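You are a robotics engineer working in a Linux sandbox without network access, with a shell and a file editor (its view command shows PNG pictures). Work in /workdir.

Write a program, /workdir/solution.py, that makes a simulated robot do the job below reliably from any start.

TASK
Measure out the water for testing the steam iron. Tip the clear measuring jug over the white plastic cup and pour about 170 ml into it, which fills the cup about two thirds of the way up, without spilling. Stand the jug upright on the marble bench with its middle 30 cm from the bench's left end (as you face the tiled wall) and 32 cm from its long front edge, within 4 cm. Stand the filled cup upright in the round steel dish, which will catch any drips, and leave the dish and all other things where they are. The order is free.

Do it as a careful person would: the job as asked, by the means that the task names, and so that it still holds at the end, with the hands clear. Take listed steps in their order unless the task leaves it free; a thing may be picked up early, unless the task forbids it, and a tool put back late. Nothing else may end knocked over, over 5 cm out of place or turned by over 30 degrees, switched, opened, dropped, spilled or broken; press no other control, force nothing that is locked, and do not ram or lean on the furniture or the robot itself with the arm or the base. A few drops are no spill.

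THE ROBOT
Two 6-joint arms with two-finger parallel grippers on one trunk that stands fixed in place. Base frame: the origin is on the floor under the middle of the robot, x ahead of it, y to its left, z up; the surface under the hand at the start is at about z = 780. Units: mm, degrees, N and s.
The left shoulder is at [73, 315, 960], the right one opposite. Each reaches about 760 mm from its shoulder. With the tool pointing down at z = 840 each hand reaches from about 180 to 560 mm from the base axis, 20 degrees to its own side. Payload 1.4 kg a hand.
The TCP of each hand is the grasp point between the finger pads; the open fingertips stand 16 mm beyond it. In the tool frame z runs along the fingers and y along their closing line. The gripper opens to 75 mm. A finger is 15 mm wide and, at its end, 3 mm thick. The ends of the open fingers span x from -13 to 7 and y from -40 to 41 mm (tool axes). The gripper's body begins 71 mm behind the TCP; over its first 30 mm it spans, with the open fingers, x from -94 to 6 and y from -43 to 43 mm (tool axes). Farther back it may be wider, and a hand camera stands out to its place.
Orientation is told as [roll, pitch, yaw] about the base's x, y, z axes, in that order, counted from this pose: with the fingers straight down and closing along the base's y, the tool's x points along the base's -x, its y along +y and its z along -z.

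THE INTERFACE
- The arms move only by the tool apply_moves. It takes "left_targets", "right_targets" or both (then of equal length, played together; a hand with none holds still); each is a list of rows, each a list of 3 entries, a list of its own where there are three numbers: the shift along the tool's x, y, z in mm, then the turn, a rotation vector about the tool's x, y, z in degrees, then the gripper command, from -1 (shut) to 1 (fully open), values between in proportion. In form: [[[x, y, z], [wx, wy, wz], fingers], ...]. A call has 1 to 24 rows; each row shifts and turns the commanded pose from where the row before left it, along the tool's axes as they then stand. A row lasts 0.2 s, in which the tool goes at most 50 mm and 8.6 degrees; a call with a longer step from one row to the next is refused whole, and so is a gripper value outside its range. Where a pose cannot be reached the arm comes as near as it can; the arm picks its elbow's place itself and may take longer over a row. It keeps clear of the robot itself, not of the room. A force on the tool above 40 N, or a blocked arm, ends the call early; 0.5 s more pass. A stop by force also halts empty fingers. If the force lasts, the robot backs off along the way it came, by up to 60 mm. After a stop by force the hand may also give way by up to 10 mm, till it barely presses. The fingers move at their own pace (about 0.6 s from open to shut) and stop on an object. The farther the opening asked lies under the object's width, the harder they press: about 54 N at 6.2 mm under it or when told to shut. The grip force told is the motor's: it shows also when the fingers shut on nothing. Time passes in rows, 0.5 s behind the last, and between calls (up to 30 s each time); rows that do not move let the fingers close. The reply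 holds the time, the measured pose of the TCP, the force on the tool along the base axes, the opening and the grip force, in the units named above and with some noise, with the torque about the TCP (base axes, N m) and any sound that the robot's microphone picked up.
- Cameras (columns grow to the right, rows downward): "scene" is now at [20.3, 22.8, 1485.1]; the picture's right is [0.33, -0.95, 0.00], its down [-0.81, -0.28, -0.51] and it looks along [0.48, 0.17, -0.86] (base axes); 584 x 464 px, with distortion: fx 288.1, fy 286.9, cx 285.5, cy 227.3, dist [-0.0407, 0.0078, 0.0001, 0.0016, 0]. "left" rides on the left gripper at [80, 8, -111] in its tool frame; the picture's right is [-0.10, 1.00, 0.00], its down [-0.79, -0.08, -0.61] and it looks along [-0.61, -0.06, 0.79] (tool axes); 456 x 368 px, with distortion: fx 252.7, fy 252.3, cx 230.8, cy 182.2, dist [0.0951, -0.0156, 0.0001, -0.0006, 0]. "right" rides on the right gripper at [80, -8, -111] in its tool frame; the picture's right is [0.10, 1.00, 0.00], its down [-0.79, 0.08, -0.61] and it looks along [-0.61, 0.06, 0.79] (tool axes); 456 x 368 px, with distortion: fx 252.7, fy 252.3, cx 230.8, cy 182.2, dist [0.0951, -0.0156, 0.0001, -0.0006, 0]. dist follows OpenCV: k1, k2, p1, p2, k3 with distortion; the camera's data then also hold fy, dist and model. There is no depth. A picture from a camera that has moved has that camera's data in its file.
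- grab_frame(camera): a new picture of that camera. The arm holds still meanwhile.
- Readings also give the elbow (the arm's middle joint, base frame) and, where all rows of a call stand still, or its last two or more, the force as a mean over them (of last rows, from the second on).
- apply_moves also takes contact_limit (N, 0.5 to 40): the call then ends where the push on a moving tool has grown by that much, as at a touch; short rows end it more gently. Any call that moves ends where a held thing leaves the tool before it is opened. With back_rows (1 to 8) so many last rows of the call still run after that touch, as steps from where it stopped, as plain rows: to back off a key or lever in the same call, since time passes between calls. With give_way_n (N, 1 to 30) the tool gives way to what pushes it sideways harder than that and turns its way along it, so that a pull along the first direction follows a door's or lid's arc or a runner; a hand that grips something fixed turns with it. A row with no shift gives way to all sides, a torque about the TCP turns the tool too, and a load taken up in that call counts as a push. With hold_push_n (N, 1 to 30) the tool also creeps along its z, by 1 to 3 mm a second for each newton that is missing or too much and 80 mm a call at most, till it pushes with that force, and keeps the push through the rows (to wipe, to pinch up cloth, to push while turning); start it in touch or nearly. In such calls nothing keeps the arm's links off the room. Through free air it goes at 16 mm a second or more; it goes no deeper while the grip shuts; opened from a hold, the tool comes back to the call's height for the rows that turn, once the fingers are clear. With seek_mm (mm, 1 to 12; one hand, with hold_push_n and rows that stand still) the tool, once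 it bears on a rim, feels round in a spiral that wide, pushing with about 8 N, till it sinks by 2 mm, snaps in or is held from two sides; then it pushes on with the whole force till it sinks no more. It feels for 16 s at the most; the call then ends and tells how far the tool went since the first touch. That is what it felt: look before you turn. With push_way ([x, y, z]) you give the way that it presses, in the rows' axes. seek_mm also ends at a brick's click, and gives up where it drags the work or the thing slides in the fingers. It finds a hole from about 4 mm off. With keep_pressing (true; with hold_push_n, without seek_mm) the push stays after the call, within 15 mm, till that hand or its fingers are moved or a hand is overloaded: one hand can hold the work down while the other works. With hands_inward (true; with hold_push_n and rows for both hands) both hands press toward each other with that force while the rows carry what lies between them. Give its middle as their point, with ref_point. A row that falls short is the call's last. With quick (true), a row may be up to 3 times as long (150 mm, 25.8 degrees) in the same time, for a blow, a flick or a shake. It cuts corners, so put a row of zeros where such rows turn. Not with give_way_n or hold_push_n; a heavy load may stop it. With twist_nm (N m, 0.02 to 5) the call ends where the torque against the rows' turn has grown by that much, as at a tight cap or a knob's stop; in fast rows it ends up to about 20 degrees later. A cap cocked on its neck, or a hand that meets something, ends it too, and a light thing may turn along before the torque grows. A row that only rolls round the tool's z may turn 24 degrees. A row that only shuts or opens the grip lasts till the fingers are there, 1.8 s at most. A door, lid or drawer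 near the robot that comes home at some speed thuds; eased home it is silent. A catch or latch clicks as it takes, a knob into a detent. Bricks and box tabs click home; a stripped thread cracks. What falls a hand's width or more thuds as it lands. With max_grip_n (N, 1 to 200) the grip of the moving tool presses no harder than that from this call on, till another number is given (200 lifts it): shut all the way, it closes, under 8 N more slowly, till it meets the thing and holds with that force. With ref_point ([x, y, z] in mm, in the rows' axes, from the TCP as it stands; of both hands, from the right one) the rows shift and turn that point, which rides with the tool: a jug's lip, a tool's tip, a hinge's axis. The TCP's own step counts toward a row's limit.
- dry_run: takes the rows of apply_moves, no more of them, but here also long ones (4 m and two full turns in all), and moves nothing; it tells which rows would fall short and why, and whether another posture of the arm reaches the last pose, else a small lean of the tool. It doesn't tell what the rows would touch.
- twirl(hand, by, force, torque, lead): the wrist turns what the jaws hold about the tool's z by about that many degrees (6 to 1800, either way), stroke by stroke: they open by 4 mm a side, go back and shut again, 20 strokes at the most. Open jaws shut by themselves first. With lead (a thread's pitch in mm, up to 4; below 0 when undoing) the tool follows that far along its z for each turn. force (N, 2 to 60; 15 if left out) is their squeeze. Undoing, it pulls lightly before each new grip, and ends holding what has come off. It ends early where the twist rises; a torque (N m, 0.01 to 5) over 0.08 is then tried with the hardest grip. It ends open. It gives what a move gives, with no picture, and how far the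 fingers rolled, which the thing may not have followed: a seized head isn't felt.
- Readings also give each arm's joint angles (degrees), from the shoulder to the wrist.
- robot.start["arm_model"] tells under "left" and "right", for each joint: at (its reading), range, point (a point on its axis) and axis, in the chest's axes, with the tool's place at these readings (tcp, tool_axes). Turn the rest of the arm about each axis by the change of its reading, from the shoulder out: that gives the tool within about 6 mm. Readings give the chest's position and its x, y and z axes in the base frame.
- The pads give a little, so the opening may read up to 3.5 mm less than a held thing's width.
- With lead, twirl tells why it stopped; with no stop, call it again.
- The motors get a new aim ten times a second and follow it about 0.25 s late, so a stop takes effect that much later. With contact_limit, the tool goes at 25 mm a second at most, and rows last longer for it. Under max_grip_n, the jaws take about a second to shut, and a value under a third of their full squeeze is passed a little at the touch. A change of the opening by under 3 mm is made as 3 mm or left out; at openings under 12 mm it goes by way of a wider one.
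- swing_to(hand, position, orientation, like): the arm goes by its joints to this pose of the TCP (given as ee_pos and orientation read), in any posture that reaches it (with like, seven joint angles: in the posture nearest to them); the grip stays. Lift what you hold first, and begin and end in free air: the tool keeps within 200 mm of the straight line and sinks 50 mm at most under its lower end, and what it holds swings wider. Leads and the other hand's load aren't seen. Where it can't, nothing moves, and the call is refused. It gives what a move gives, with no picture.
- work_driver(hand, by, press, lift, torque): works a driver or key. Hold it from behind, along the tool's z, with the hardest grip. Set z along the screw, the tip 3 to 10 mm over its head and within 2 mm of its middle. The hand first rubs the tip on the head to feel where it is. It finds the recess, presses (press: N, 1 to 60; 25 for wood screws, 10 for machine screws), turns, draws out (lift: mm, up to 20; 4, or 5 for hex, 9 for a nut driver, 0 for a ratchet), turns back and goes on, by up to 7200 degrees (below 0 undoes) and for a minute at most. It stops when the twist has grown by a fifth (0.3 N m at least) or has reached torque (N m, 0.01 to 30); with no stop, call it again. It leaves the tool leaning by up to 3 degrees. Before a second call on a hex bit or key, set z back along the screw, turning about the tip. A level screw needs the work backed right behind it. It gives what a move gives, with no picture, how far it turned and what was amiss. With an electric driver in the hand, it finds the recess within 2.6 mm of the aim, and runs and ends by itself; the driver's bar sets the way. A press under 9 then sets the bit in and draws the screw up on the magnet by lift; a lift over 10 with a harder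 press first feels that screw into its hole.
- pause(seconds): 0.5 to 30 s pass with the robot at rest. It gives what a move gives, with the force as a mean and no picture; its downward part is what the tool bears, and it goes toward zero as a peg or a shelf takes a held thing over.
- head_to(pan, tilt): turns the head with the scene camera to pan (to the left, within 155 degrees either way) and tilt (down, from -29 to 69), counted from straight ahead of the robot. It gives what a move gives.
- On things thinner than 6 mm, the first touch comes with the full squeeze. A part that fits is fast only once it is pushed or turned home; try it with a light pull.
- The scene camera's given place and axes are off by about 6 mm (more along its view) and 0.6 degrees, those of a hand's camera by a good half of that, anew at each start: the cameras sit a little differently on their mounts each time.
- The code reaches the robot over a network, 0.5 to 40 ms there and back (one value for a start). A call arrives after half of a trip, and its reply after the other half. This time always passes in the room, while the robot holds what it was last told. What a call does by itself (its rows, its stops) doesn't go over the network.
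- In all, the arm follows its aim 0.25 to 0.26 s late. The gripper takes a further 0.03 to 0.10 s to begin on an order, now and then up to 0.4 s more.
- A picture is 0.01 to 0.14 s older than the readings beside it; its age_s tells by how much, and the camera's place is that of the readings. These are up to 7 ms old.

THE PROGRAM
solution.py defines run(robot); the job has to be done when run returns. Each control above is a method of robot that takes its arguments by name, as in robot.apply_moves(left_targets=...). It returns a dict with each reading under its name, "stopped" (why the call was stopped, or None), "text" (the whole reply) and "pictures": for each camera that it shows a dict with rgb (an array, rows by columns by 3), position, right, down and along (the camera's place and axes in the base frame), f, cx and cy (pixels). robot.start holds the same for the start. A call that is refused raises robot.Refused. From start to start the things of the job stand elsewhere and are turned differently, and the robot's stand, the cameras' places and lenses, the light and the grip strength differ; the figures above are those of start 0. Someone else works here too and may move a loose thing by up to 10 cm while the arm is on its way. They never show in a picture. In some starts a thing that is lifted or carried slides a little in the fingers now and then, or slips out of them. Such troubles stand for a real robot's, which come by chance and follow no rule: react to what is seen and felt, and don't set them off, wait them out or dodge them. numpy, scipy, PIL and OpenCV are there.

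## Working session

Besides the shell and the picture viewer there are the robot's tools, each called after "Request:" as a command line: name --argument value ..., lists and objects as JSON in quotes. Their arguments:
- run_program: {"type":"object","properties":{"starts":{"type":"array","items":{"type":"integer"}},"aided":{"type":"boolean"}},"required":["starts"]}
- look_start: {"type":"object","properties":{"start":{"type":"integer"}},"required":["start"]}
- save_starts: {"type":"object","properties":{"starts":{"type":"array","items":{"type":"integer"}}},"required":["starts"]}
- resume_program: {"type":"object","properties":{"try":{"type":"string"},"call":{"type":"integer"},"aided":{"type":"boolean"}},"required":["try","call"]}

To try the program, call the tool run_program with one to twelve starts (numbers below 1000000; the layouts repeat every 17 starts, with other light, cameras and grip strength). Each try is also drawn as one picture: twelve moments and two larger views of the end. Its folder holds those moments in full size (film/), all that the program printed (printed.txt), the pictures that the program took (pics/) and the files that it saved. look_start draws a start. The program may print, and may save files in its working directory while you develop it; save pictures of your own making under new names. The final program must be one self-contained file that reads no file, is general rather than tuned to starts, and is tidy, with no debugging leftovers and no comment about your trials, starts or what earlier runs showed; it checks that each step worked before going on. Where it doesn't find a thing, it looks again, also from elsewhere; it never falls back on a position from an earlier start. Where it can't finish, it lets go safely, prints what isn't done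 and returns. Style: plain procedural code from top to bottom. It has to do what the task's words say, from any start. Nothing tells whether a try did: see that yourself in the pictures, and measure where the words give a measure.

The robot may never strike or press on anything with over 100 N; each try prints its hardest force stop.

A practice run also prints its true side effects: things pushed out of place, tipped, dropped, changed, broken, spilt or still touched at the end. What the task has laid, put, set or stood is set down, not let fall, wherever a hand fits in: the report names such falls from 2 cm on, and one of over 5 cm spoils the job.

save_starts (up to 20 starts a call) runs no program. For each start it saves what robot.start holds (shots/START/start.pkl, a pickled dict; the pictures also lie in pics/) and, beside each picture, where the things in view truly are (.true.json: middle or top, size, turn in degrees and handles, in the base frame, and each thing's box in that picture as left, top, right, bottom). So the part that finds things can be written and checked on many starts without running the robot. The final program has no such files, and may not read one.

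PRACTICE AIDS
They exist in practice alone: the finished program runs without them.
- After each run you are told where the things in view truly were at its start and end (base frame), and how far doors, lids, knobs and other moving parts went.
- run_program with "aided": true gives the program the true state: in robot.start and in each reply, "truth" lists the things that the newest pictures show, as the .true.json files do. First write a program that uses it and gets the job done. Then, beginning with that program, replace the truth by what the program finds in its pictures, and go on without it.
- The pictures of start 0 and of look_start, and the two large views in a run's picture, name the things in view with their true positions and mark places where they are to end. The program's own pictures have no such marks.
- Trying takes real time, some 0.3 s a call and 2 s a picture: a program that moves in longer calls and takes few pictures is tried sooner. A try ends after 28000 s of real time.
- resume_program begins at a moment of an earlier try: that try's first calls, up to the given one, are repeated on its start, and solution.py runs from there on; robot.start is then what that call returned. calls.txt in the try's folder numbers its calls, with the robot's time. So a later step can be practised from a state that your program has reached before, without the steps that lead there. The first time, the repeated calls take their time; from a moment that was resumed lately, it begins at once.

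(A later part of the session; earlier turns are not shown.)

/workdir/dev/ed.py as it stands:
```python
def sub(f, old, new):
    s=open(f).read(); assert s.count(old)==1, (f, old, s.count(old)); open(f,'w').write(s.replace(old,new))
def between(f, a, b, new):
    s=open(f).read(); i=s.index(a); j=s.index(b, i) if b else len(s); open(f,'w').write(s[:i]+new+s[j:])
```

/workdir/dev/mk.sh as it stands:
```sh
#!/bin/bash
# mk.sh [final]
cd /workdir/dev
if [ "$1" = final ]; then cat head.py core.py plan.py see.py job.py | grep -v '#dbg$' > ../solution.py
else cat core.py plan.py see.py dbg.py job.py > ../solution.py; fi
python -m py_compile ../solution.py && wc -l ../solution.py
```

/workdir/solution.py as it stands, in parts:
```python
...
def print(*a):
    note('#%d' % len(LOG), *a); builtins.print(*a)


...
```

```bash
cd /workdir/dev; cat job.py
```

```text
# ---------------------------------------------------------------- the job

WANTED, SHORT, AFTER_FLOW = 170.0, 150.0, 0.35
GOAL_FROM_END, GOAL_FROM_FRONT = 300.0, 320.0
JUG_OPENING, JUG_SLIDE, NEAR_CUP = 38.0, 35.0, 455.0
CUP_OPENING, CUP_WEIGHT, CUP_LIFT, CUP_HOP = 75.0, 1.9, 30.0, 94.0
# Where the left arm waits (swing, reach) and how far the head turns, in each further look at the bench.
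LOOKS = ((80.0, 230.0, 0.0), (-35.0, 480.0, 0.0), (80.0, 230.0, -20.0), (-35.0, 480.0, 20.0), (130.0, 400.0, 15.0))


def cup_volume(level):
    return np.pi * np.mean(cup_inside(np.linspace(CUP_FLOOR, level, 20)) ** 2) * max(level - CUP_FLOOR, 0.0) / 1000.0


def jug_weight(level):
    return 1.05 + 9.81e-6 * np.pi * (jug_radius(level / 2.0) - JUG_WALL) ** 2 * (level - JUG_FLOOR)


def jug_level(weight):
    levels = np.linspace(JUG_FLOOR, LIP[2], 30)
    return float(np.interp(weight, jug_weight(levels), levels))


def pouring_onset(level):
    """The tilt at which the water reaches the jug's lip."""
    return np.degrees(np.arctan2(LIP[2] - level, JUG_TOP))


def travel(arm, goal, things):
    if np.linalg.norm(arm['pose'][0] - goal[0]) > 1.0:
        follow(arm, plan_travel(arm['hand'], arm['pose'], goal, things))


def park(arm, scene, swing=80.0, reach=230.0):
    """Take the empty hand out of the way, high enough to pass over the jug wherever it may stand."""
    anywhere = [0.0, 0.0, 2000.0, BENCH_Z + LIP[2], 0.0]
    travel(arm, parked(arm['hand'], swing if arm['hand'] == 'left' else -swing, reach), np.vstack([obstacles(scene), anywhere]))


def scene_picture(robot):
    return study(robot.grab_frame(camera='scene')['pictures']['scene'])


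def bench_places(scene, name):
    """Where a thing may stand: on the bench, clear of the things that are easier to find, or, the cup, on the floor of the dish."""
    deep, along = np.meshgrid(np.arange(20.0, 520.0, 7.0), np.arange(20.0, 1100.0, 7.0))
    places = scene['corner'] + np.outer(deep, way(scene['depth'])) + np.outer(along, way(scene['depth'] - 90.0))
    apart = {other: np.linalg.norm(places - scene.get(other, np.inf), axis=1) for other in ('dish', 'cup')}
    if name == 'cup':
        return np.vstack([places[apart['dish'] > DISH_TOP + CUP_FOOT], places[apart['dish'] < DISH_TOP - CUP_TOP] + DISH_FLOOR * UP])
    if name == 'jug':
        return places[(apart['dish'] > DISH_TOP + JUG_FOOT - 10.0) & (apart['cup'] > CUP_TOP + JUG_FOOT - 10.0)]
    return places


def locate(picture, scene, name, to_beat=0.0):
    """Note where a thing stands if the head's picture shows it better than before. Gives how well: 1 or more is well enough."""
    fits = [scan(picture, name, bench_places(scene, name), scene['level']),
            name in scene and in_place(picture, name, scene[name], scene['level'])]
    note('scan', name, [found and (found['foot'], round(found['score'], 2), found['level'] and round(found['level'])) for found in fits])  #dbg
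    if not any(fits):
        return to_beat
    found = best_of(filter(None, fits))
    if found['score'] / SURE[name] > to_beat:
        scene[name] = np.array([*found['foot'][:2], BENCH_Z + DISH_FLOOR * (found['foot'][2] > BENCH_Z + DISH_FLOOR / 2.0)])
        scene['level'] = np.clip(found['level'] or scene['level'], 20.0, 105.0)
    return max(found['score'] / SURE[name], to_beat)


def survey(arms, scene):
    """Find the bench, the dish, the cup and the jug with the head's camera, looking again past the arm where one is hidden."""
    robot, seen, pictures = arms['left']['robot'], {'dish': 0.0, 'cup': 0.0, 'jug': 0.0}, []
    pan, tilt = robot.start['head pan, tilt']
    park(arms['right'], scene)
    for swing, reach, aside in LOOKS:
        park(arms['left'], scene, swing, reach)
        robot.head_to(pan=pan + aside, tilt=tilt)
        pictures.append(scene_picture(robot))
        if 'corner' not in scene:
            scene.update(find_bench(pictures[-1]))
        while 'corner' in scene and pictures:
            picture = pictures.pop(0)
            seen = {name: well if well >= 1.0 else locate(picture, scene, name, well) for name, well in seen.items()}
        if min(seen.values()) >= 1.0:
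            break
    park(arms['left'], scene)
    if not min(seen.values()):
        raise Trouble('the %s was not seen' % (min(seen, key=seen.get) if 'corner' in scene else 'bench'))


def glance(robot, scene):
    """Before the jug is carried past them: see whether someone has moved the dish or the cup."""
    picture, fresh = scene_picture(robot), dict(scene)
    for name in ('dish', 'cup'):
        if locate(picture, fresh, name) and 12.0 < flat(fresh[name] - scene[name]) < 130.0:
            note('MOVED', name, fresh[name] - scene[name])  #dbg
            scene[name] = fresh[name]


def unclear(arm, what):
    """The trouble of a poor fit in a hand's picture. Poor contrast may be all that is wrong, so the next attempt asks a little less."""
    arm['bar'] = max(0.88 * arm['bar'], 0.75)
    return Trouble('the %s hand does not see %s' % (arm['hand'], what))


def check_steady(arm, name):
    if arm['slid']:
        raise Trouble('the %s has slid in the fingers' % name)


def close_in(arm, outline, seen, hold, stages):
    """Lead the open hand to its hold on a thing (a pose in the thing's axes), fitting the thing anew at each stage."""
    for back, spread, enough in stages:
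        glide(arm, drawn_back((seen['foot'] + seen['axes'] @ hold[0], seen['axes'] @ hold[1]), back), 9.0)
        picture = hand_picture(arm)
        last = seen  #dbg
        finder = search if back == stages[0][0] else fit
        seen = best_of([finder(picture, outline, seen['foot'], seen['axes'], spread, seen['level'], 24, 600) for _ in range(2)])
        note('close', back, round(seen['score'], 2), (seen['foot'] - last['foot']) @ arm['pose'][1], rv(seen['axes'], last['axes']), seen['level'])  #dbg
        if seen['score'] < enough * arm['bar']:
            raise unclear(arm, 'clearly what it is to take')
    glide(arm, (seen['foot'] + seen['axes'] @ hold[0], seen['axes'] @ hold[1]), 6.0)
    return seen


def grasp(arm, least, most, force):
    """Shut the fingers on a thing whose width lies between these bounds."""
    set_fingers(arm, 0.0, max_grip_n=force)
    rep(arm, 'grasp')  #dbg
    if not least < width(arm) < most:
        raise Trouble('the %s hand has not got a proper hold' % arm['hand'])
    arm['grip'], arm['slid'] = width(arm), False


def let_go(arm, opening):
    """Open the hand. The gripper may leave out a small opening; then the grip is eased or tightened, and opened once more."""
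    for force in (3.0, 25.0, 2.0, 35.0, 12.0):
        set_fingers(arm, opening)
        if abs(arm['reading'][arm['hand'] + '_gripper_force']) < 2.5:
            return
        note('STUCK', width(arm), arm['reading'][arm['hand'] + '_gripper_force'])  #dbg
        set_fingers(arm, 0.0, max_grip_n=force)
    raise Trouble('the %s hand does not open' % arm['hand'])


def withdraw(arm, opening):
    """Open the hand and draw it straight back from the thing that it was at."""
    if arm['opening'] != opening:
        let_go(arm, opening)
    arm['grip'], arm['weight'] = None, 0.0
    follow(arm, line(arm['pose'], raised(drawn_back(arm['pose'], 65.0), 10.0), 8.0), False)
    bear(arm, arm['pose'], False)


def camera_offset(foot, surveyed, most):
    """How far the hand finds a thing from where the head's camera had it; the same is to be expected of other places.

    A thing that is farther off than most is taken to have been moved.
    """
    offset = foot - surveyed
    return offset if flat(offset) < most else offset * UP


def lift_jug(left, scene):
    """Take up the jug's weight by degrees, and raise it a little."""
    foot, spout = left['pose'][0] - jug_axes(scene['spout'], 0.0) @ GRIP_POINT, scene['spout']
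    left['centre'] = jug_load_centre(left['side'])
    for rise, share in ((0.0, 0.5), (8.0, 1.0), (24.0, 1.0), (JUG_LIFT, 1.0), (JUG_LIFT, 1.0)):
        left['weight'] = share * jug_weight(scene['level'])
        bear(left, holding((foot + rise * UP, spout, 0.0), left['side'], share * GRIP_FLEX), rise > 10.0)
        check_steady(left, 'jug')
    rep(left, 'lifted')  #dbg


def carry(arms, end, scene):
    """Carry the jug to a pose. Once it has slid down in the fingers, it is not tipped any more, and the hand goes on higher."""
    left = arms['left']
    start = held_jug((left['pose'][0] - left['offset'], left['pose'][1]), left['side'])
    other_arm = arm_balls('right', arms['right']['pose'])
    for point, axes in plan_carry(start, end, left['side'], left['weight'], obstacles(scene, 'cup', 'dish'), other_arm):
        bear(left, (point + left['offset'] + JUG_SLIDE * left['slid'] * UP, axes))
        note('%.0f' % (measured(left)[0] - left['pose'][0])[2], end=' ')  #dbg
        if end[2]:
            check_steady(left, 'jug')
    note(WHY['carry'])  #dbg


def lower_jug(left, bench):
    """Lower the jug until the bench (at this height, as the arm reads it) bears it, and hand its weight over by degrees."""
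    left['robot'].grab_frame(camera='left')  #dbg
    foot, spout, _ = held_jug(left['pose'], left['side'])
    weight = left['weight']
    while foot[2] > bench and measured(left)[0][2] < left['pose'][0][2] + 22.0:
        foot[2] = max(foot[2] - 14.0, bench)
        bear(left, holding((foot, spout, 0.0), left['side']), False)
    foot[2] += max(measured(left)[0][2] - left['pose'][0][2] - 10.0, 0.0)
    rep(left, 'touched')  #dbg
    for share in (0.5, 0.0):
        left['weight'], left['trim'] = share * weight, share * left['trim']
        bear(left, holding((foot, spout, 0.0), left['side'], share * GRIP_FLEX), False)
    rep(left, 'lowered')  #dbg
    left['robot'].grab_frame(camera='left')  #dbg
    note('TRUE', TRUTH.get(NAMES['jug']) and [TRUTH[NAMES['jug']][k] for k in ('centre', 'yaw', 'tilt')], 'slid', left['slid'])  #dbg


def find_cup(arm, scene):
    """A picture of a hand's camera that looks down into the cup, and the cup's pose in it."""
    picture = hand_picture(arm)
    cup = search(picture, near_cup_outline, scene['cup'], np.eye(3), [13, 13, 10, 3, 3, 0, 0])
    note('watch', round(cup['score'], 2), cup['foot'] - scene['cup'], rv(cup['axes'], np.eye(3)), 'onset', pouring_onset(scene['level']))  #dbg
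    if cup['score'] < 0.43 or flat(cup['foot'] - scene['cup']) > 45.0:
        raise Trouble('the cup is not seen where it stood')
    return picture, cup


def set_watch(arms, scene):
    """Bring the right camera to where it sees into the cup. Gives the spout's heading for pouring, and the cup as seen from there."""
    right = arms['right']
    glance(right['robot'], scene)
    spout, watch = plan_pour(scene, arms['left']['side'], jug_weight(scene['level']), pouring_onset(scene['level']))
    right['opening'] = 4.0
    travel(right, watch, obstacles(scene, 'cup', 'dish', 'jug'))
    return spout, find_cup(right, scene)[1]


def watch_cup(right, cup):
    picture = hand_picture(right)
    cup = fit(picture, near_cup_outline, cup['foot'], cup['axes'], [3, 3, 0.5, 0, 0, 0, 0], None, 15, 300)
    if cup['score'] < 0.36:
        raise Trouble('the cup is not seen where it stood')
    return picture, cup


def tip(left, hold, jug):
    axes = jug_axes(jug[1], jug[2])
    bear(left, (jug[0] + axes @ hold['point'], axes @ hold['axes']))


def mend_hold(arms, hold, picture, cup, place, trust, finder=fit):
    """Fit the held jug beside the cup, and mend the hold (the tool's pose in the jug's axes) by what is seen. Gives whether it was."""
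    point, axes = measured(arms['left'])
    upright = cup['axes'] @ axes @ hold['axes'].T
    foot = cup['foot'] + cup['axes'] @ (point - place) - upright @ hold['point']
    spread = [13, 13, 13, 3.5, 3.5, 4, 0] if finder is search else [5, 5, 5, 1.5, 1.5, 1.5, 0]
    seen = best_of([finder(picture, jug_outline, foot, upright, spread, None, 21, 400) for _ in range(2 if trust == 1.0 else 1)])
    note('   jug %.2f cup %.2f' % (seen['score'], cup['score']), end=' ')  #dbg
    if seen['score'] < 0.28 * arms['right']['bar']:
        return False
    lip = place + (seen['foot'] + seen['axes'] @ LIP - cup['foot']) @ cup['axes']
    note('lip', (lip - place - CUP_HEIGHT * UP) @ turn(UP, heading(upright[:, 0])), 'rot', rv(seen['axes'], upright) @ turn(UP, heading(upright[:, 0])), end=' ')  #dbg
    if trust == 1.0:
        hold['axes'] = seen['axes'].T @ cup['axes'] @ axes
    miss = hold['axes'] @ axes.T @ (point - lip) + LIP - hold['point']
    hold['point'] = hold['point'] + max(trust, 1.0 - 8.0 / (np.linalg.norm(miss) + 1e-9)) * miss
    return True


def pour(arms, scene, spout, cup):
    """Tip the jug over the cup while the right camera watches its lip and the rising water."""
    left, right, onset = arms['left'], arms['right'], pouring_onset(scene['level'])
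    weight, tilt, near, unseen = left['weight'], onset - 17.0, 0.0, 0
    carry(arms, pouring(scene['cup'], spout, tilt, near), scene)
    place = scene['cup'] + left['offset']
    hold = {'point': GRIP_POINT, 'axes': holding((place, 0.0, 0.0), left['side'])[1]}
    try:
        for short, nearer, finder in ((17.0, 0.0, search), (14.0, 0.5, fit), (11.5, 0.9, fit), (8.5, 1.0, fit), (6.0, 1.0, fit)):
            check_steady(left, 'jug')
            picture, cup = watch_cup(right, cup)
            if not mend_hold(arms, hold, picture, cup, place, 1.0, finder):
                raise unclear(right, 'the jug beside the cup')
            tilt, near = onset - short, nearer
            note('')  #dbg
            tip(left, hold, pouring(place, spout, tilt, near))
        volumes, clocks = [cup_volume(waterline(picture, cup))] * 2, [left['reading']['clock'] - 1.0] * 2
        while tilt < onset + (18.0 if volumes[-1] > volumes[0] + 45.0 else 9.0):
            picture, cup = watch_cup(right, cup)
            volumes.append(max(cup_volume(waterline(picture, cup)), volumes[-1]))
            clocks.append(left['reading']['clock'])
            rate = np.clip((volumes[-1] - volumes[-3]) / (clocks[-1] - clocks[-3]), 1.0, 30.0)
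            note('t %.1f tilt %.1f meas %.1f vol %.0f rate %.0f' % (clocks[-1], tilt, np.degrees(np.arccos((measured(left)[1] @ hold['axes'].T)[2, 2])), volumes[-1], rate), end=' ')  #dbg
            scene['poured'], left['weight'] = volumes[-1], weight - 0.00981 * (volumes[-1] - volumes[0])
            time_left = (WANTED - volumes[-1]) / rate - AFTER_FLOW
            if time_left < clocks[-1] - clocks[-2]:
                note('sleep %.2f' % time_left, end=' ')  #dbg
                time.sleep(max(time_left, 0.0))
                break
            check_steady(left, 'jug')
            unseen = 0 if mend_hold(arms, hold, picture, cup, place, 0.3) else unseen + 1
            note('')  #dbg
            if unseen > 3:
                raise unclear(right, 'the jug over the cup')
            tilt += np.interp(volumes[-1], [40.0, 110.0], [1.4, 0.35])
            tip(left, hold, pouring(place, spout, tilt))
    finally:
        for back, most in ((7.0, 1.0), (14.0, 0.6), (40.0, 0.0)):
            if holds(left):
                tip(left, hold, pouring(place, spout, max(tilt - back, onset - 17.0), min(near, most)))
        left['offset'] = left['offset'] + max(hold['point'][2] - GRIP_POINT[2], 0.0) * UP
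    picture, cup = watch_cup(right, cup)
    scene['poured'] = cup_volume(waterline(picture, cup))
    note('\nPOURED vol %.0f' % scene['poured'], 'cup', round(cup['score'], 2), 'hold', hold['point'] - GRIP_POINT, 'offset', place - scene['cup'])  #dbg


def find_handle(left, scene):
    """The jug's pose as the left camera sees it from above; notes which way its spout points."""
    left['opening'], expected = JUG_OPENING, scene['jug'] + left['offset'] * [1.0, 1.0, 0.0]
    travel(left, plan_look('left', expected + 80.0 * UP, scene), obstacles(scene, 'cup', 'dish', 'jug'))
    picture = hand_picture(left)
    seen = fit_handle(picture, search(picture, body_outline, expected, np.eye(3), [13, 13, 10, 3, 3, 0, 5], scene['level']))
    note('over', round(seen['score'], 2), seen['foot'] - scene['jug'], heading(seen['axes'][:, 0]), seen['level'])  #dbg
    if seen['score'] < 0.4 * left['bar'] or flat(seen['foot'] - expected) > 55.0:
        raise unclear(left, 'the jug where it stood')
    scene['spout'] = heading(seen['axes'][:, 0])
    return dict(seen, foot=(expected + seen['foot']) / 2.0, axes=jug_axes(scene['spout'], 0.0))


def turn_jug(left, scene, sides):
    """Push the jug round by its handle where it stands."""
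    poses = plan_turn(scene, sides)
    note('TURN from', scene['jug'], scene['spout'], WHY[id(poses)])  #dbg
    left['opening'] = 4.0
    travel(left, raised(poses[0], 60.0), obstacles(scene, 'cup', 'dish', 'jug'))
    glide(left, poses[0], 9.0)
    follow(left, poses[1:] + line(poses[-1], raised(poses[-1], 60.0), 10.0), False)
    left['robot'].grab_frame(camera='left')  #dbg


def serve_jug(arms, scene):
    """Take the jug by its handle, fill the cup if it is still short of water, and stand the jug at its place.

    A handle that points the wrong way is only turned this time. Taken from side 1, the jug has to get between the cup and the robot,
    which with a near cup means lifting it high; so that side is then a last resort.
    """
    left = arms['left']
    seen = find_handle(left, scene)
    sides = (-1,) if scene['poured'] < SHORT and scene['cup'][0] < NEAR_CUP and scene['turns'] < 2 else (1, -1)
    if not feasible(handle_options(scene, sides)):
        scene['turns'] += 1
        turn_jug(left, dict(scene, jug=seen['foot']), sides)
        return
    side = left['side'] = max(feasible(handle_options(scene, sides)))[3]
    grip = holding((seen['foot'], scene['spout'], 0.0), side, 0.0)
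    back = standoff('left', grip)
    travel(left, drawn_back(grip, back), obstacles(scene, 'cup', 'dish', 'jug'))
    try:
        seen = close_in(left, jug_outline, seen, holding((np.zeros(3), 0.0, 0.0), side, 0.0),
                        ((back, [10, 10, 10, 3, 3, 2.5, 2], 0.37), (42.0, [4, 4, 4, 1.5, 1.5, 1.5, 1], 0.32)))
        grasp(left, 7.0, 14.0, 200.0)
        scene['level'], scene['spout'] = seen['level'], heading(seen['axes'][:, 0])
        left['offset'] = camera_offset(left['pose'][0] - jug_axes(scene['spout'], 0.0) @ GRIP_POINT, scene['jug'], 50.0)
        bench, watched = BENCH_Z + left['offset'][2], scene['poured'] < SHORT and set_watch(arms, scene)
        try:
            lift_jug(left, scene)
            try:
                if watched:
                    pour(arms, scene, *watched)
            finally:
                if holds(left):
                    scene['level'] = jug_level(left['weight'])
                    park(arms['right'], scene)
                    glance(left['robot'], scene)
                    scene['jug'], scene['spout'], _ = plan_stand(scene, side, left['weight'])
                    carry(arms, (scene['jug'] + JUG_LIFT * UP, scene['spout'], 0.0), scene)
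        finally:
            if holds(left):
                lower_jug(left, bench)
    finally:
        withdraw(left, JUG_OPENING)


def check_dish(robot, scene):
    """Where the head's camera sees the dish past the arm, it must not have been moved."""
    fresh = dict(scene)
    locate(scene_picture(robot), fresh, 'dish')
    if flat(fresh['dish'] - scene['dish']) > 12.0:
        raise Trouble('the dish has been moved')


def move_cup(right, pose, speed):
    follow(right, line(right['pose'], pose, speed))
    rep(right, 'cup moved')  #dbg
    check_steady(right, 'cup')


def cross_rim(right, scene, beside, inside):
    """From beside the dish to over its middle, so high that the cup clears the rim even if it slides down to its own."""
    check_dish(right['robot'], scene)
    move_cup(right, raised(beside, CUP_HOP), 11.0)
    glide(right, raised(inside, CUP_HOP - DISH_FLOOR), 18.0)
    if flat(measured(right)[0] - inside[0]) > 22.0:
        raise Trouble('the dish is out of reach')
    check_dish(right['robot'], scene)


def lower_cup(right, pose):
    """Set the cup down from above, where the tool holds it in this pose; one that has slid lands early, so that is felt for."""
    height = right['pose'][0][2] - pose[0][2]
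    glide(right, raised(pose, height), 18.0)
    while height > -3.0 and not (right['slid'] and measured(right)[0][2] > right['pose'][0][2] + 8.0):
        height = max(min(height - 12.0, 42.0), -3.0) if right['slid'] or height > 50.0 else -3.0
        follow(right, line(right['pose'], raised(pose, height), 8.0 if height > 40.0 else 6.0), False)
        rep(right, 'cup down %.0f' % height)  #dbg
    right['weight'] = 0.0
    follow(right, [right['pose']], False)


def serve_cup(arms, scene):
    """Take the filled cup by its sides, carry it low over the bench to the dish, and stand it in there."""
    right = arms['right']
    lean, take, put = plan_cup(scene)
    right['opening'] = CUP_OPENING
    back = standoff('right', cup_pose(scene['cup'], take, lean))
    travel(right, cup_pose(scene['cup'], take, lean, back), obstacles(scene, 'cup', 'dish', 'jug'))
    try:
        close_in(right, cup_outline, {'foot': scene['cup'], 'axes': np.eye(3), 'level': None}, cup_pose(np.zeros(3), take, lean),
                 ((back, [13, 13, 10, 3, 3, 0, 0], 0.42), (45.0, [4, 4, 4, 1.5, 1.5, 0, 0], 0.38),
                  (24.0, [2.5, 2.5, 2.5, 1, 1, 0, 0], 0.3)))
        grasp(right, 60.0, 73.0, 12.0)
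        right['weight'], down = CUP_WEIGHT, right['pose']
        offset = camera_offset(down[0], cup_pose(scene['cup'], take, lean)[0], 34.0)
        inside = cup_pose(scene['dish'] + DISH_FLOOR * UP + offset, put, lean)
        try:
            move_cup(right, raised(down, CUP_LIFT), 7.0)
            check_dish(right['robot'], scene)
            down = beside_dish(down, raised(inside, -DISH_FLOOR), scene)
            move_cup(right, raised(down, CUP_LIFT), 18.0)
            cross_rim(right, scene, down, inside)
            down, scene['cup'] = inside, scene['dish'] + DISH_FLOOR * UP
        finally:
            scene['cup fell'] = not holds(right)
            if holds(right):
                lower_cup(right, down)
    finally:
        withdraw(right, CUP_OPENING)


def check_cup(arms, scene):
    """Look how much water is left in a cup that has slipped out of the fingers."""
    arm = arms[min(HANDS, key=lambda hand: flat(scene['cup'] - ARM_BASE[hand]))]
    arm['opening'] = 4.0
    travel(arm, plan_look(arm['hand'], scene['cup'] + CUP_HEIGHT * UP, scene), obstacles(scene, 'cup', 'dish', 'jug'))
    picture, cup = find_cup(arm, scene)
    scene['poured'], scene['cup fell'] = cup_volume(waterline(picture, cup)), False
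    note('LEFT IN CUP', scene['poured'])  #dbg


def still_to_do(scene):
    """What the last survey and the last look into the cup show to be undone, each with the step that does it."""
    surveyed = all(name in scene for name in OUTLINES)
    undone = []
    if scene['cup fell']:
        undone.append(('the cup may have lost water', check_cup))
    if scene['poured'] < SHORT:
        undone.append(('the cup is not filled', serve_jug))
    if not surveyed or flat(scene['jug'] - JUG_MIDDLE * way(scene['spout']) - scene['goal']) > 25.0:
        undone.append(('the jug does not stand at its place', serve_jug))
    if not surveyed or flat(scene['cup'] - scene['dish']) > DISH_TOP - CUP_FOOT:
        undone.append(('the cup does not stand in the dish', serve_cup))
    return undone


def next_step(scene, tried):
    """The water comes first; of the rest, what has been tried least, so that one stubborn step does not hold up the other."""
    undone = still_to_do(scene)
    tried.append(undone[0] if scene['cup fell'] or scene['poured'] < SHORT else min(undone, key=tried.count))
    return tried[-1][1]


def run(robot):
    robot = spy(robot)  #dbg
    arms = {hand: new_arm(robot, hand) for hand in HANDS}
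    scene = {'poured': 0.0, 'level': USUAL_LEVEL, 'spout': 0.0, 'turns': 0, 'cup fell': False}
    tried = []
    for rounds_left in range(14, -1, -1):
        try:
            survey(arms, scene)
            note('jug off', scene['jug'] - JUG_MIDDLE * way(scene['spout']) - scene['goal'], 'cup off', scene['cup'] - scene['dish'])  #dbg
            if not still_to_do(scene) or not rounds_left:
                break
            next_step(scene, tried)(arms, scene)
        except (Trouble, robot.Refused) as trouble:
            print('A step did not work:', trouble)
            if any(holds(arm) for arm in arms.values()):
                break
    for what, _ in still_to_do(scene):
        print('Not done:', what)
    finish()  #dbg
```

```bash
cd /workdir/dev; cat > head.py <<'E'
"""Pour 170 ml from the measuring jug into the cup, stand the jug at its place on the bench and the cup in the steel dish.

The head's camera finds the bench's corner, the dish, the cup and the jug. Where the jug's handle points the wrong way, the left
hand first pushes it round. It takes the jug by its handle and tips it over the cup, while the right hand's camera watches the lip
and the rising water; then it stands the jug at its place. The right hand carries the cup into the dish. After each step the bench
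is surveyed again, and what is still undone is done next.

Things are found by fitting their outlines to a picture's edges. A pose is a pair: a point, and a matrix with the axes as its
columns. Units are mm, degrees, N, ml and s, in the base frame unless other axes are named.
"""
E
./mk.sh final; cd ..; grep -n "WHY\|note(\|rep(\|TRUTH\|dbg\|spy\|finish" solution.py; awk 'length>135{print FILENAME": "FNR": "length}' solution.py; python -m pyflakes solution.py 2>&1 | head
python - <<'E'
import ast,re
s=open('/workdir/solution.py').read()
t=ast.parse(s)
names=[]
for n in t.body:
    if isinstance(n,(ast.FunctionDef,ast.ClassDef)): names.append(n.name)
    elif isinstance(n,ast.Assign):
        for x in ast.walk(n.targets[0]):
            if isinstance(x,ast.Name): names.append(x.id)
print('unused',[n for n in names if len(re.findall(r'\b'+n+r'\b',s))<2])
# unused locals/args
for f in t.body:
    if isinstance(f,ast.FunctionDef):
        st={x.id for x in ast.walk(f) if isinstance(x,ast.Name) and isinstance(x.ctx,ast.Store)}|{a.arg for a in f.args.args}
        ld={x.id for x in ast.walk(f) if isinstance(x,ast.Name) and isinstance(x.ctx,ast.Load)}
        u=st-ld-{'_'}
        if u: print(f.name,u)
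E
cp solution.py dev/old/final_085.py
```

```text
1336 ../solution.py
solution.py: 979: 136
python3.13: No module named pyflakes
unused ['run']
```

```bash
cd /workdir/dev; cat see.py
```

```text
# ---------------------------------------------------------------- seeing

JUG_FOOT, JUG_TOP, JUG_WALL, JUG_FLOOR = 48.1, 58.7, 1.8, 4.0
SPOUT_REACH, SPOUT_WIDTH, USUAL_LEVEL = 12.0, 17.5, 80.0
HANDLE_LINE = np.vstack([[[-60.0, 131.5], [-68.0, 131.5], [-75.7, 131.5], [-82.6, 130.2], [-88.8, 126.1], [-92.9, 119.9]],
                         np.linspace([-94.2, 113.0], [-91.5, 32.0], 10)])
HANDLE_THICK, HANDLE_WIDE, HANDLE_ROUND = 4.8, 10.0, 3.0
# Corners of a finger (from its inner face) and of the gripper's body, in the tool's axes.
FINGER = np.array([[8.2, 25.0, -62.0], [3.7, 7.0, -4.0], [3.7, 3.7, 17.0], [-14.2, 1.0, 14.0], [-34.0, -1.3, -38.0],
                   [5.0, 0.0, -70.0], [5.0, 27.0, -70.0]])
GRIPPER_BODY = np.array([[x, y, z] for x, z in ((10.0, -66.0), (30.0, -85.0)) for y in (-45.0, 45.0)])


def study(picture):
    """A picture without its distortion, as maps of lightness, of tint toward teal and of edge directions, from blurred to sharp."""
    lens = np.array([[picture['f'], 0.0, picture['cx']], [0.0, picture['fy'], picture['cy']], [0.0, 0.0, 1.0]])
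    maps = cv2.initUndistortRectifyMap(lens, np.array(picture['dist'], float), None, lens, picture['rgb'].shape[1::-1], cv2.CV_32FC1)
    logs = np.log(cv2.GaussianBlur(picture['rgb'].astype(np.float32), (0, 0), 0.6) + 12.0)
    inside = cv2.erode(cv2.remap(np.ones_like(logs[..., 0]), *maps, cv2.INTER_NEAREST), np.ones((3, 3)))
    logs = cv2.remap(logs, *maps, cv2.INTER_LINEAR, borderMode=cv2.BORDER_REPLICATE)
    gx, gy = cv2.Sobel(logs, -1, 1, 0) / 8.0, cv2.Sobel(logs, -1, 0, 1) / 8.0
    xx, xy, yy = (gx * gx).mean(axis=2), (gx * gy).mean(axis=2), (gy * gy).mean(axis=2)
    usual = xx + yy + cv2.GaussianBlur(xx + yy, (0, 0), 2.0) + 15.0 * np.percentile((xx + yy)[inside > 0], 25) + 0.004 ** 2
    edges = np.dstack([1.5 * (yy - xx) / usual, -3.0 * xy / usual, inside]) * inside[..., None]
    return {'position': np.array(picture['position'], float),
            'lens': lens @ np.array([picture['right'], picture['down'], picture['along']]),
            'edges': [cv2.GaussianBlur(edges, (0, 0), blur) for blur in (3.0, 1.6, 0.6)],
            'light': logs.mean(axis=2), 'teal': logs[..., 1:].mean(axis=2) - logs[..., 0]}


def project(picture, points):
    """The pixels (column, row) of points in the base frame."""
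    points = np.asarray(points, np.float32)
    camera = np.column_stack([picture['lens'], -picture['lens'] @ picture['position']])
    return cv2.perspectiveTransform(points.reshape(-1, 1, 3), camera).reshape(*points.shape[:-1], 2)


def sample(image, pixels, outside=0.0):
    return cv2.remap(image, pixels, None, cv2.INTER_LINEAR, borderValue=(outside,) * 4)


def circle(radius, height, first=0.0, last=360.0, count=36):
    angles = np.radians(np.linspace(first, last, count + 1))
    return np.column_stack([radius * np.cos(angles), radius * np.sin(angles), height + 0.0 * angles])


def pieces_of(curves):
    return np.concatenate([np.stack([curve[:-1], curve[1:]], axis=1) for curve in curves])


def flanks(foot, top, height, eye, count):
    """The two sides of a tapered vessel as the eye sees them, and the near arc of its foot."""
    spread = np.degrees(np.arccos(np.clip((foot + (top - foot) * eye[2] / height) / flat(eye), -1.0, 1.0)))
    first, last = heading(eye) - spread, heading(eye) + spread
    sides = [np.linspace(foot * way(angle), top * way(angle) + height * UP, count + 1) for angle in (first, last)]
    return sides + [circle(foot, 0.5, first, last, count)]


def jug_radius(height):
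    return JUG_FOOT + (JUG_TOP - JUG_FOOT) * height / LIP[2]


# Each outline is a list of curves in the thing's own axes, as seen from an eye given in those axes.

def cup_outline(eye):
    half = 180.0 if eye[2] > CUP_HEIGHT else 75.0
    rim = circle(CUP_TOP - 0.8, CUP_HEIGHT, heading(eye) - half, heading(eye) + half, int(half / 5.0))
    return [rim] + flanks(CUP_FOOT, CUP_TOP, CUP_HEIGHT - 3.0, eye, 10)


def near_cup_outline(eye):
    """From close above, both edges of the cup's rim show."""
    rim = [circle(radius, CUP_HEIGHT - 0.5, count=30) for radius in (34.5, 38.0)]
    return rim + flanks(CUP_FOOT, CUP_TOP - 0.5, CUP_HEIGHT - 3.0, eye, 10)


def dish_outline(eye):
    return [circle(DISH_TOP - 1.0, DISH_HEIGHT - 3.5), circle(63.5, DISH_FLOOR, heading(eye) + 80.0, heading(eye) + 280.0, 20)]


def body_outline(eye):
    return [circle(JUG_TOP, LIP[2], count=60)] + flanks(JUG_FOOT, JUG_TOP, LIP[2], eye, 16)


def water_outline(eye, level):
    """The edge of the water in the upright jug; from below, the water itself bends the far half out of place."""
    half = 180.0 if eye[2] > level else 72.0
    return [circle(jug_radius(level) - JUG_WALL, level, heading(eye) - half, heading(eye) + half, int(half / 5.0))]


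def jug_outline(eye):
    spout = SPOUT_REACH * np.exp(-(np.linspace(-180.0, 180.0, 61) / SPOUT_WIDTH) ** 2)
    centre = np.insert(HANDLE_LINE, 1, 0.0, axis=1)
    along = np.gradient(centre, axis=0)
    outward, normal = np.cross(along, [0.0, 1.0, 0.0]), np.cross(along, eye - centre)
    outward, normal = [vectors / np.linalg.norm(vectors, axis=1, keepdims=True) for vectors in (outward, normal)]
    facing = np.sign(np.sum(normal * outward, axis=1, keepdims=True))
    offset = (HANDLE_ROUND * normal + (HANDLE_THICK - HANDLE_ROUND) * facing * outward
              + (HANDLE_WIDE - HANDLE_ROUND) * np.sign(normal * [0.0, 1.0, 0.0]))
    floor = [circle(JUG_FOOT - 2.4, JUG_FLOOR, heading(eye) - 70.0, heading(eye) + 70.0, 12)] if eye[2] < USUAL_LEVEL else []
    return [circle(JUG_TOP + spout, LIP[2], -180.0, 180.0, 60), centre + offset, centre - offset] + body_outline(eye)[1:] + floor


# What the head's camera looks for, the fit from which a scan has found it, and the fit from which no further look is needed.
OUTLINES = {'dish': dish_outline, 'cup': cup_outline, 'jug': body_outline}
FOUND = {'dish': 0.5, 'cup': 0.36, 'jug': 0.35}
SURE = {'dish': 0.3, 'cup': 0.42, 'jug': 0.43}


def agreement(picture, pieces, sharpness):
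    """How well placed pieces of outline lie along the picture's edges, from -1 to 1, and the share of them that is in view."""
    ends = project(picture, pieces)
    dx, dy = np.moveaxis(ends[..., 1, :] - ends[..., 0, :], -1, 0)
    edges = sample(picture['edges'][sharpness], (ends[..., 0, :] + ends[..., 1, :]) / 2.0)
    along = (edges[..., 0] * (dx * dx - dy * dy) + edges[..., 1] * 2.0 * dx * dy) / (dx * dx + dy * dy + 1e-9)
    return along.mean(axis=1), edges[..., 2].mean(axis=1)


def fit(picture, outline, foot, axes, spread, level=None, rounds=18, count=240):
    """The pose near the given one at which an outline lies best on the picture's edges, found by narrowing random tries.

    spread holds what may be expected of the shifts (mm) and turns (degrees) in the base frame, and of the jug's water level.
    """
    random, middle = RANDOM, np.array([0.0, 0.0, 60.0])
    mean, scatter = np.zeros(7), np.eye(7)
    for step in range(rounds + 1):
        tries = np.vstack([mean, random.multivariate_normal(mean, scatter, count * (step < rounds))])
        changes = tries * spread
        turned = Rotation.from_rotvec(changes[:, 3:6], degrees=True).as_matrix() @ axes
        feet = foot + axes @ middle + changes[:, :3] - turned @ middle
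        eye = (picture['position'] - feet[0]) @ turned[0]
        water = water_outline(eye, level) if level else []
        pieces = pieces_of(outline(eye) + water)
        pieces = (pieces.reshape(-1, 3) @ turned.transpose(0, 2, 1) + feet[:, None]).reshape(len(feet), -1, 2, 3)
        if level:
            pieces[:, 1 - len(water[0]):] += (turned[:, :, 2] * changes[:, 6:])[:, None, None]
        scores, shown = agreement(picture, pieces, min(3 * step // rounds, 2))
        best = tries[np.argsort(0.002 * np.sum(tries ** 2, axis=1) - scores)[:count // 8]]
        mean, scatter = best.mean(axis=0), 0.3 * scatter + 0.7 * (best - mean).T @ (best - mean) / len(best)
    return {'foot': feet[0], 'axes': turned[0], 'level': level and level + changes[0, 6], 'score': scores[0] / max(shown[0], 0.55)}


def best_of(fits):
    return max(fits, key=lambda found: found['score'])


def search(picture, outline, foot, axes, spread, level=None, rounds=21, count=400):
    """The best fit of a thing in a hand's picture when the camera may point some degrees away from where it is read to."""
    camera = picture['position']
    sight, eye = foot + 60.0 * UP - camera, (camera - foot) @ axes
    across = way(heading(sight) + 90.0)
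    angles = np.array(list(itertools.product(np.arange(-11.0, 11.1, 0.8), repeat=2)))
    turns = Rotation.from_rotvec(angles @ [across, np.cross(sight, across) / np.linalg.norm(sight)], degrees=True).as_matrix()
    pieces = pieces_of(outline(eye) + (water_outline(eye, level) if level else [])) @ axes.T + foot - camera
    scores = agreement(picture, pieces @ turns.transpose(0, 2, 1)[:, None] + camera, 0)[0]
    fits = [fit(picture, outline, foot, axes, spread, level, rounds, count)]
    for _ in range(3):
        best = np.argmax(scores)
        swung = camera + turns[best] @ (foot - camera), turns[best] @ axes
        fits.append(fit(picture, outline, *swung, np.multiply(spread, 0.7), level, rounds, count))
        scores[np.linalg.norm(angles - angles[best], axis=1) < 2.5] = -1.0
    note('[%s]' % ' '.join('%.2f' % f['score'] for f in fits), end=' ')  #dbg
    return best_of(fits)


def fit_handle(picture, body):
    """The fit of the whole jug, from a fit of its round body and a search for its handle and spout."""
    turns = [body['axes'] @ turn(UP, angle) for angle in range(0, 360, 3)]
    pieces = [pieces_of(jug_outline((picture['position'] - body['foot']) @ axes)) @ axes.T + body['foot'] for axes in turns]
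    scores = agreement(picture, np.array(pieces), 1)[0]
    peaks = [k for k in np.argsort(-scores) if scores[k] >= max(scores[k - 1], scores[(k + 1) % len(scores)])]
    return best_of([fit(picture, jug_outline, body['foot'], turns[k], [3, 3, 3, 1.5, 1.5, 3, 2], body['level'], 12, 160)
                    for k in peaks[:3]])


def hand_picture(arm):
    """A picture of the hand's camera. Open fingers tell where the camera truly sits; the gripper's own edges are blotted out."""
    picture, pose = study(arm['robot'].grab_frame(camera=arm['hand'])['pictures'][arm['hand']]), measured(arm)
    fingers = [(FINGER + [0.0, width(arm) / 2.0, 0.0]) * [1.0, side, 1.0] for side in (1.0, -1.0)]
    if width(arm) > 30.0:
        edges = [np.linspace(finger[k], finger[k + 1], 9) for finger in fingers for k in (0, 1, 3)]
        found = fit(picture, lambda eye: edges, *pose, [2.5, 2.5, 2.5, 0, 0, 0, 0], None, 12, 160)
        if found['score'] > 0.45:
            picture['position'] = picture['position'] + pose[0] - found['foot']
    free = np.ones(picture['light'].shape, np.float32)
    for corners in fingers + [GRIPPER_BODY]:
        cv2.fillConvexPoly(free, cv2.convexHull(project(picture, pose[0] + corners @ pose[1].T).astype(np.int32)), 0.0)
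    picture['edges'] = [edges * cv2.erode(free, np.ones((7, 7)))[..., None] for edges in picture['edges']]
    return picture


def find_bench(picture):
    """The bench's front left corner, where two long edges of its light top meet, the heading of its depth and the jug's goal.

    The result is empty if no such corner shows.
    """
    cell, half = 5.0, 260
    x, y = np.meshgrid(*[cell * np.arange(-half, half + 1)] * 2, indexing='ij')
    plan = sample(picture['light'], project(picture, np.dstack([x, y, np.full(x.shape, BENCH_Z)])), np.nan)
    brightest, best, bench = np.nanpercentile(plan, 95), 0.5, {}
    for depth in np.arange(-80.0, 80.1, 1.0):
        turned = cv2.warpAffine(plan, cv2.getRotationMatrix2D((half, half), -depth, 1.0), plan.shape, borderValue=np.nan)
        light = np.clip((turned - brightest + 1.1) / 0.4, 0.0, 1.0)
        front = np.clip((np.roll(turned, -1, 0) - np.roll(turned, 1, 0)) / 0.25, -1.0, 1.0) * np.roll(light, -2, 0)
        end = np.clip((np.roll(turned, 1, 1) - np.roll(turned, -1, 1)) / 0.25, -1.0, 1.0) * np.roll(light, 2, 1)
        front = cv2.blur(np.nan_to_num(front), (160, 1), anchor=(159, 0), borderType=cv2.BORDER_CONSTANT)
        end = cv2.blur(np.nan_to_num(end), (1, 140), anchor=(0, 0), borderType=cv2.BORDER_CONSTANT)
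        scores = (np.maximum(front, 0.0) * np.maximum(end, 0.0))[half:]
        ahead, aside = np.unravel_index(np.argmax(scores), scores.shape)
        if scores[ahead, aside] > best:
            best, corner = scores[ahead, aside], cell * (ahead * way(depth) + (aside - half) * way(depth + 90.0)) + BENCH_Z * UP
            goal = corner + GOAL_FROM_FRONT * way(depth) + GOAL_FROM_END * way(depth - 90.0)
            bench = {'corner': corner, 'depth': depth, 'goal': goal}
    return bench


def likeness(picture, name, feet, turned, level):
    """From 0 to 1: whether the jug's water, the inside of the cup or the wall of the dish is as dark and tinted as it should be."""
    round_cup = np.vstack([circle(48.0, CUP_HEIGHT, 70.0, 290.0), circle(42.0, 0.0, -110.0, 110.0)])
    part, beside, light, teal = {
        'jug': (circle(40.0, level), circle(72.0, level), -0.27, 0.04),
        'cup': (circle(34.0, 78.0, 130.0, 230.0), round_cup, -0.27, -0.06),
        'dish': (circle(69.0, 26.0, 100.0, 260.0), circle(50.0, DISH_FLOOR), -0.8, -0.08)}[name]
    part, beside = [project(picture, ring[::2] @ turned.transpose(0, 2, 1) + feet[:, None]) for ring in (part, beside)]
    shares = [(np.median(sample(picture[kind], part), axis=1) - np.percentile(sample(picture[kind], beside), rank, axis=1)) / usual
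              for kind, rank, usual in (('light', 70, light), ('teal', 50, teal))]
    return np.prod(np.interp(shares, [0.0, 0.5, 1.8, 2.6], [0.0, 1.0, 1.0, 0.0]), axis=0)


def scan(picture, name, places, level):
    """The best fit of the jug, the cup or the dish standing at one of these places; None if it isn't seen there."""
    outline, water = OUTLINES[name], level if name == 'jug' else None
    eyes = picture['position'] - places
    turned = Rotation.from_euler('z', np.arctan2(eyes[:, 1], eyes[:, 0])[:, None]).as_matrix()
    alike = likeness(picture, name, places, turned, level)
    kept = np.argsort(-alike)[:1500]
    pieces = pieces_of(outline(np.array([np.median(np.hypot(eyes[kept, 0], eyes[kept, 1])), 0.0, eyes[0, 2]])))
    scores = alike[kept] * agreement(picture, pieces @ turned[kept].transpose(0, 2, 1)[:, None] + places[kept, None, None], 1)[0]
    fits = []
    for _ in range(3):
        best = kept[np.argmax(scores)]
        found = fit(picture, outline, places[best], turned[best], [5, 5, 1.5, 0, 0, 0, 8], water, 9, 120)
        fits.append(dict(found, score=found['score'] * likeness(picture, name, found['foot'][None], turned[best][None], level)[0]))
        scores[np.linalg.norm(places[kept] - places[best], axis=1) < 25.0] = -1.0
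    return best_of(fits) if best_of(fits)['score'] > FOUND[name] else None


def in_place(picture, name, place, level):
    """The fit of a thing where it was last known to stand, though it is partly hidden or looks odd there; None if it isn't there."""
    spread, enough = (2, 0.25) if name == 'dish' else (6, 0.45)
    found = fit(picture, OUTLINES[name], place, np.eye(3), [spread, spread, 0, 0, 0, 0, 4], level if name == 'jug' else None)
    return found if found['score'] > enough and flat(found['foot'] - place) < 4.0 * spread else None


def cup_inside(height):
    return CUP_FOOT - 1.5 + (CUP_TOP - CUP_FOOT) * height / CUP_HEIGHT


def waterline(picture, cup):
    """The height of the water in the cup, where its far wall turns darker and more teal; 0 if none shows."""
    eye = (picture['position'] - cup['foot']) @ cup['axes']
    angles, heights = np.radians(heading(eye) + np.arange(110.0, 251.0, 2.5))[:, None], np.arange(0.0, 95.0, 0.5)
    wall = np.dstack([cup_inside(heights) * np.cos(angles), cup_inside(heights) * np.sin(angles), heights + 0.0 * angles])
    at_rim = wall + (eye - wall) * ((CUP_HEIGHT - heights) / (eye[2] - heights))[:, None]
    shown = cv2.erode(np.uint8(np.hypot(at_rim[..., 0], at_rim[..., 1]) < CUP_TOP - 2.5), np.ones((1, 13))) * (heights > 14.0)
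    pixels = project(picture, wall @ cup['axes'].T + cup['foot'])
    kernel = np.concatenate([np.ones(8), [0.0], -np.ones(8)])[None] / 8.0
    teal, light = [np.sum(np.tanh(cv2.filter2D(sample(picture[kind], pixels), -1, kernel) / usual) * shown, axis=0)
                   / np.maximum(shown.sum(axis=0), 15) for kind, usual in (('teal', 0.04), ('light', -0.1))]
    steps = np.sqrt(np.maximum(teal, 0.0) * np.maximum(light, 0.0))
    note('wl %.2f' % steps.max(), end=' ')  #dbg
    return float(heights[np.argmax(steps)]) if steps.max() > 0.38 else 0.0
```

```bash
cd /workdir/dev; sed -n 979p ../solution.py; python - <<'E'
from ed import *
sub('job.py','''"""The trouble of a poor fit in a hand's picture. Poor contrast may be all that is wrong, so the next attempt asks a little less."""''','''"""The trouble of a poor fit in a hand's picture. Poor contrast may be all that is wrong, so the next attempt asks for less."""''')
E
./mk.sh final; awk 'length>135{print FILENAME": "FNR": "length}' ../solution.py; cp ../solution.py old/final_085.py; md5sum ../solution.py
```

```text
    """The trouble of a poor fit in a hand's picture. Poor contrast may be all that is wrong, so the next attempt asks a little less."""
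1336 ../solution.py
fa4677aba72ed9ecde198bf1da01d243  ../solution.py
```

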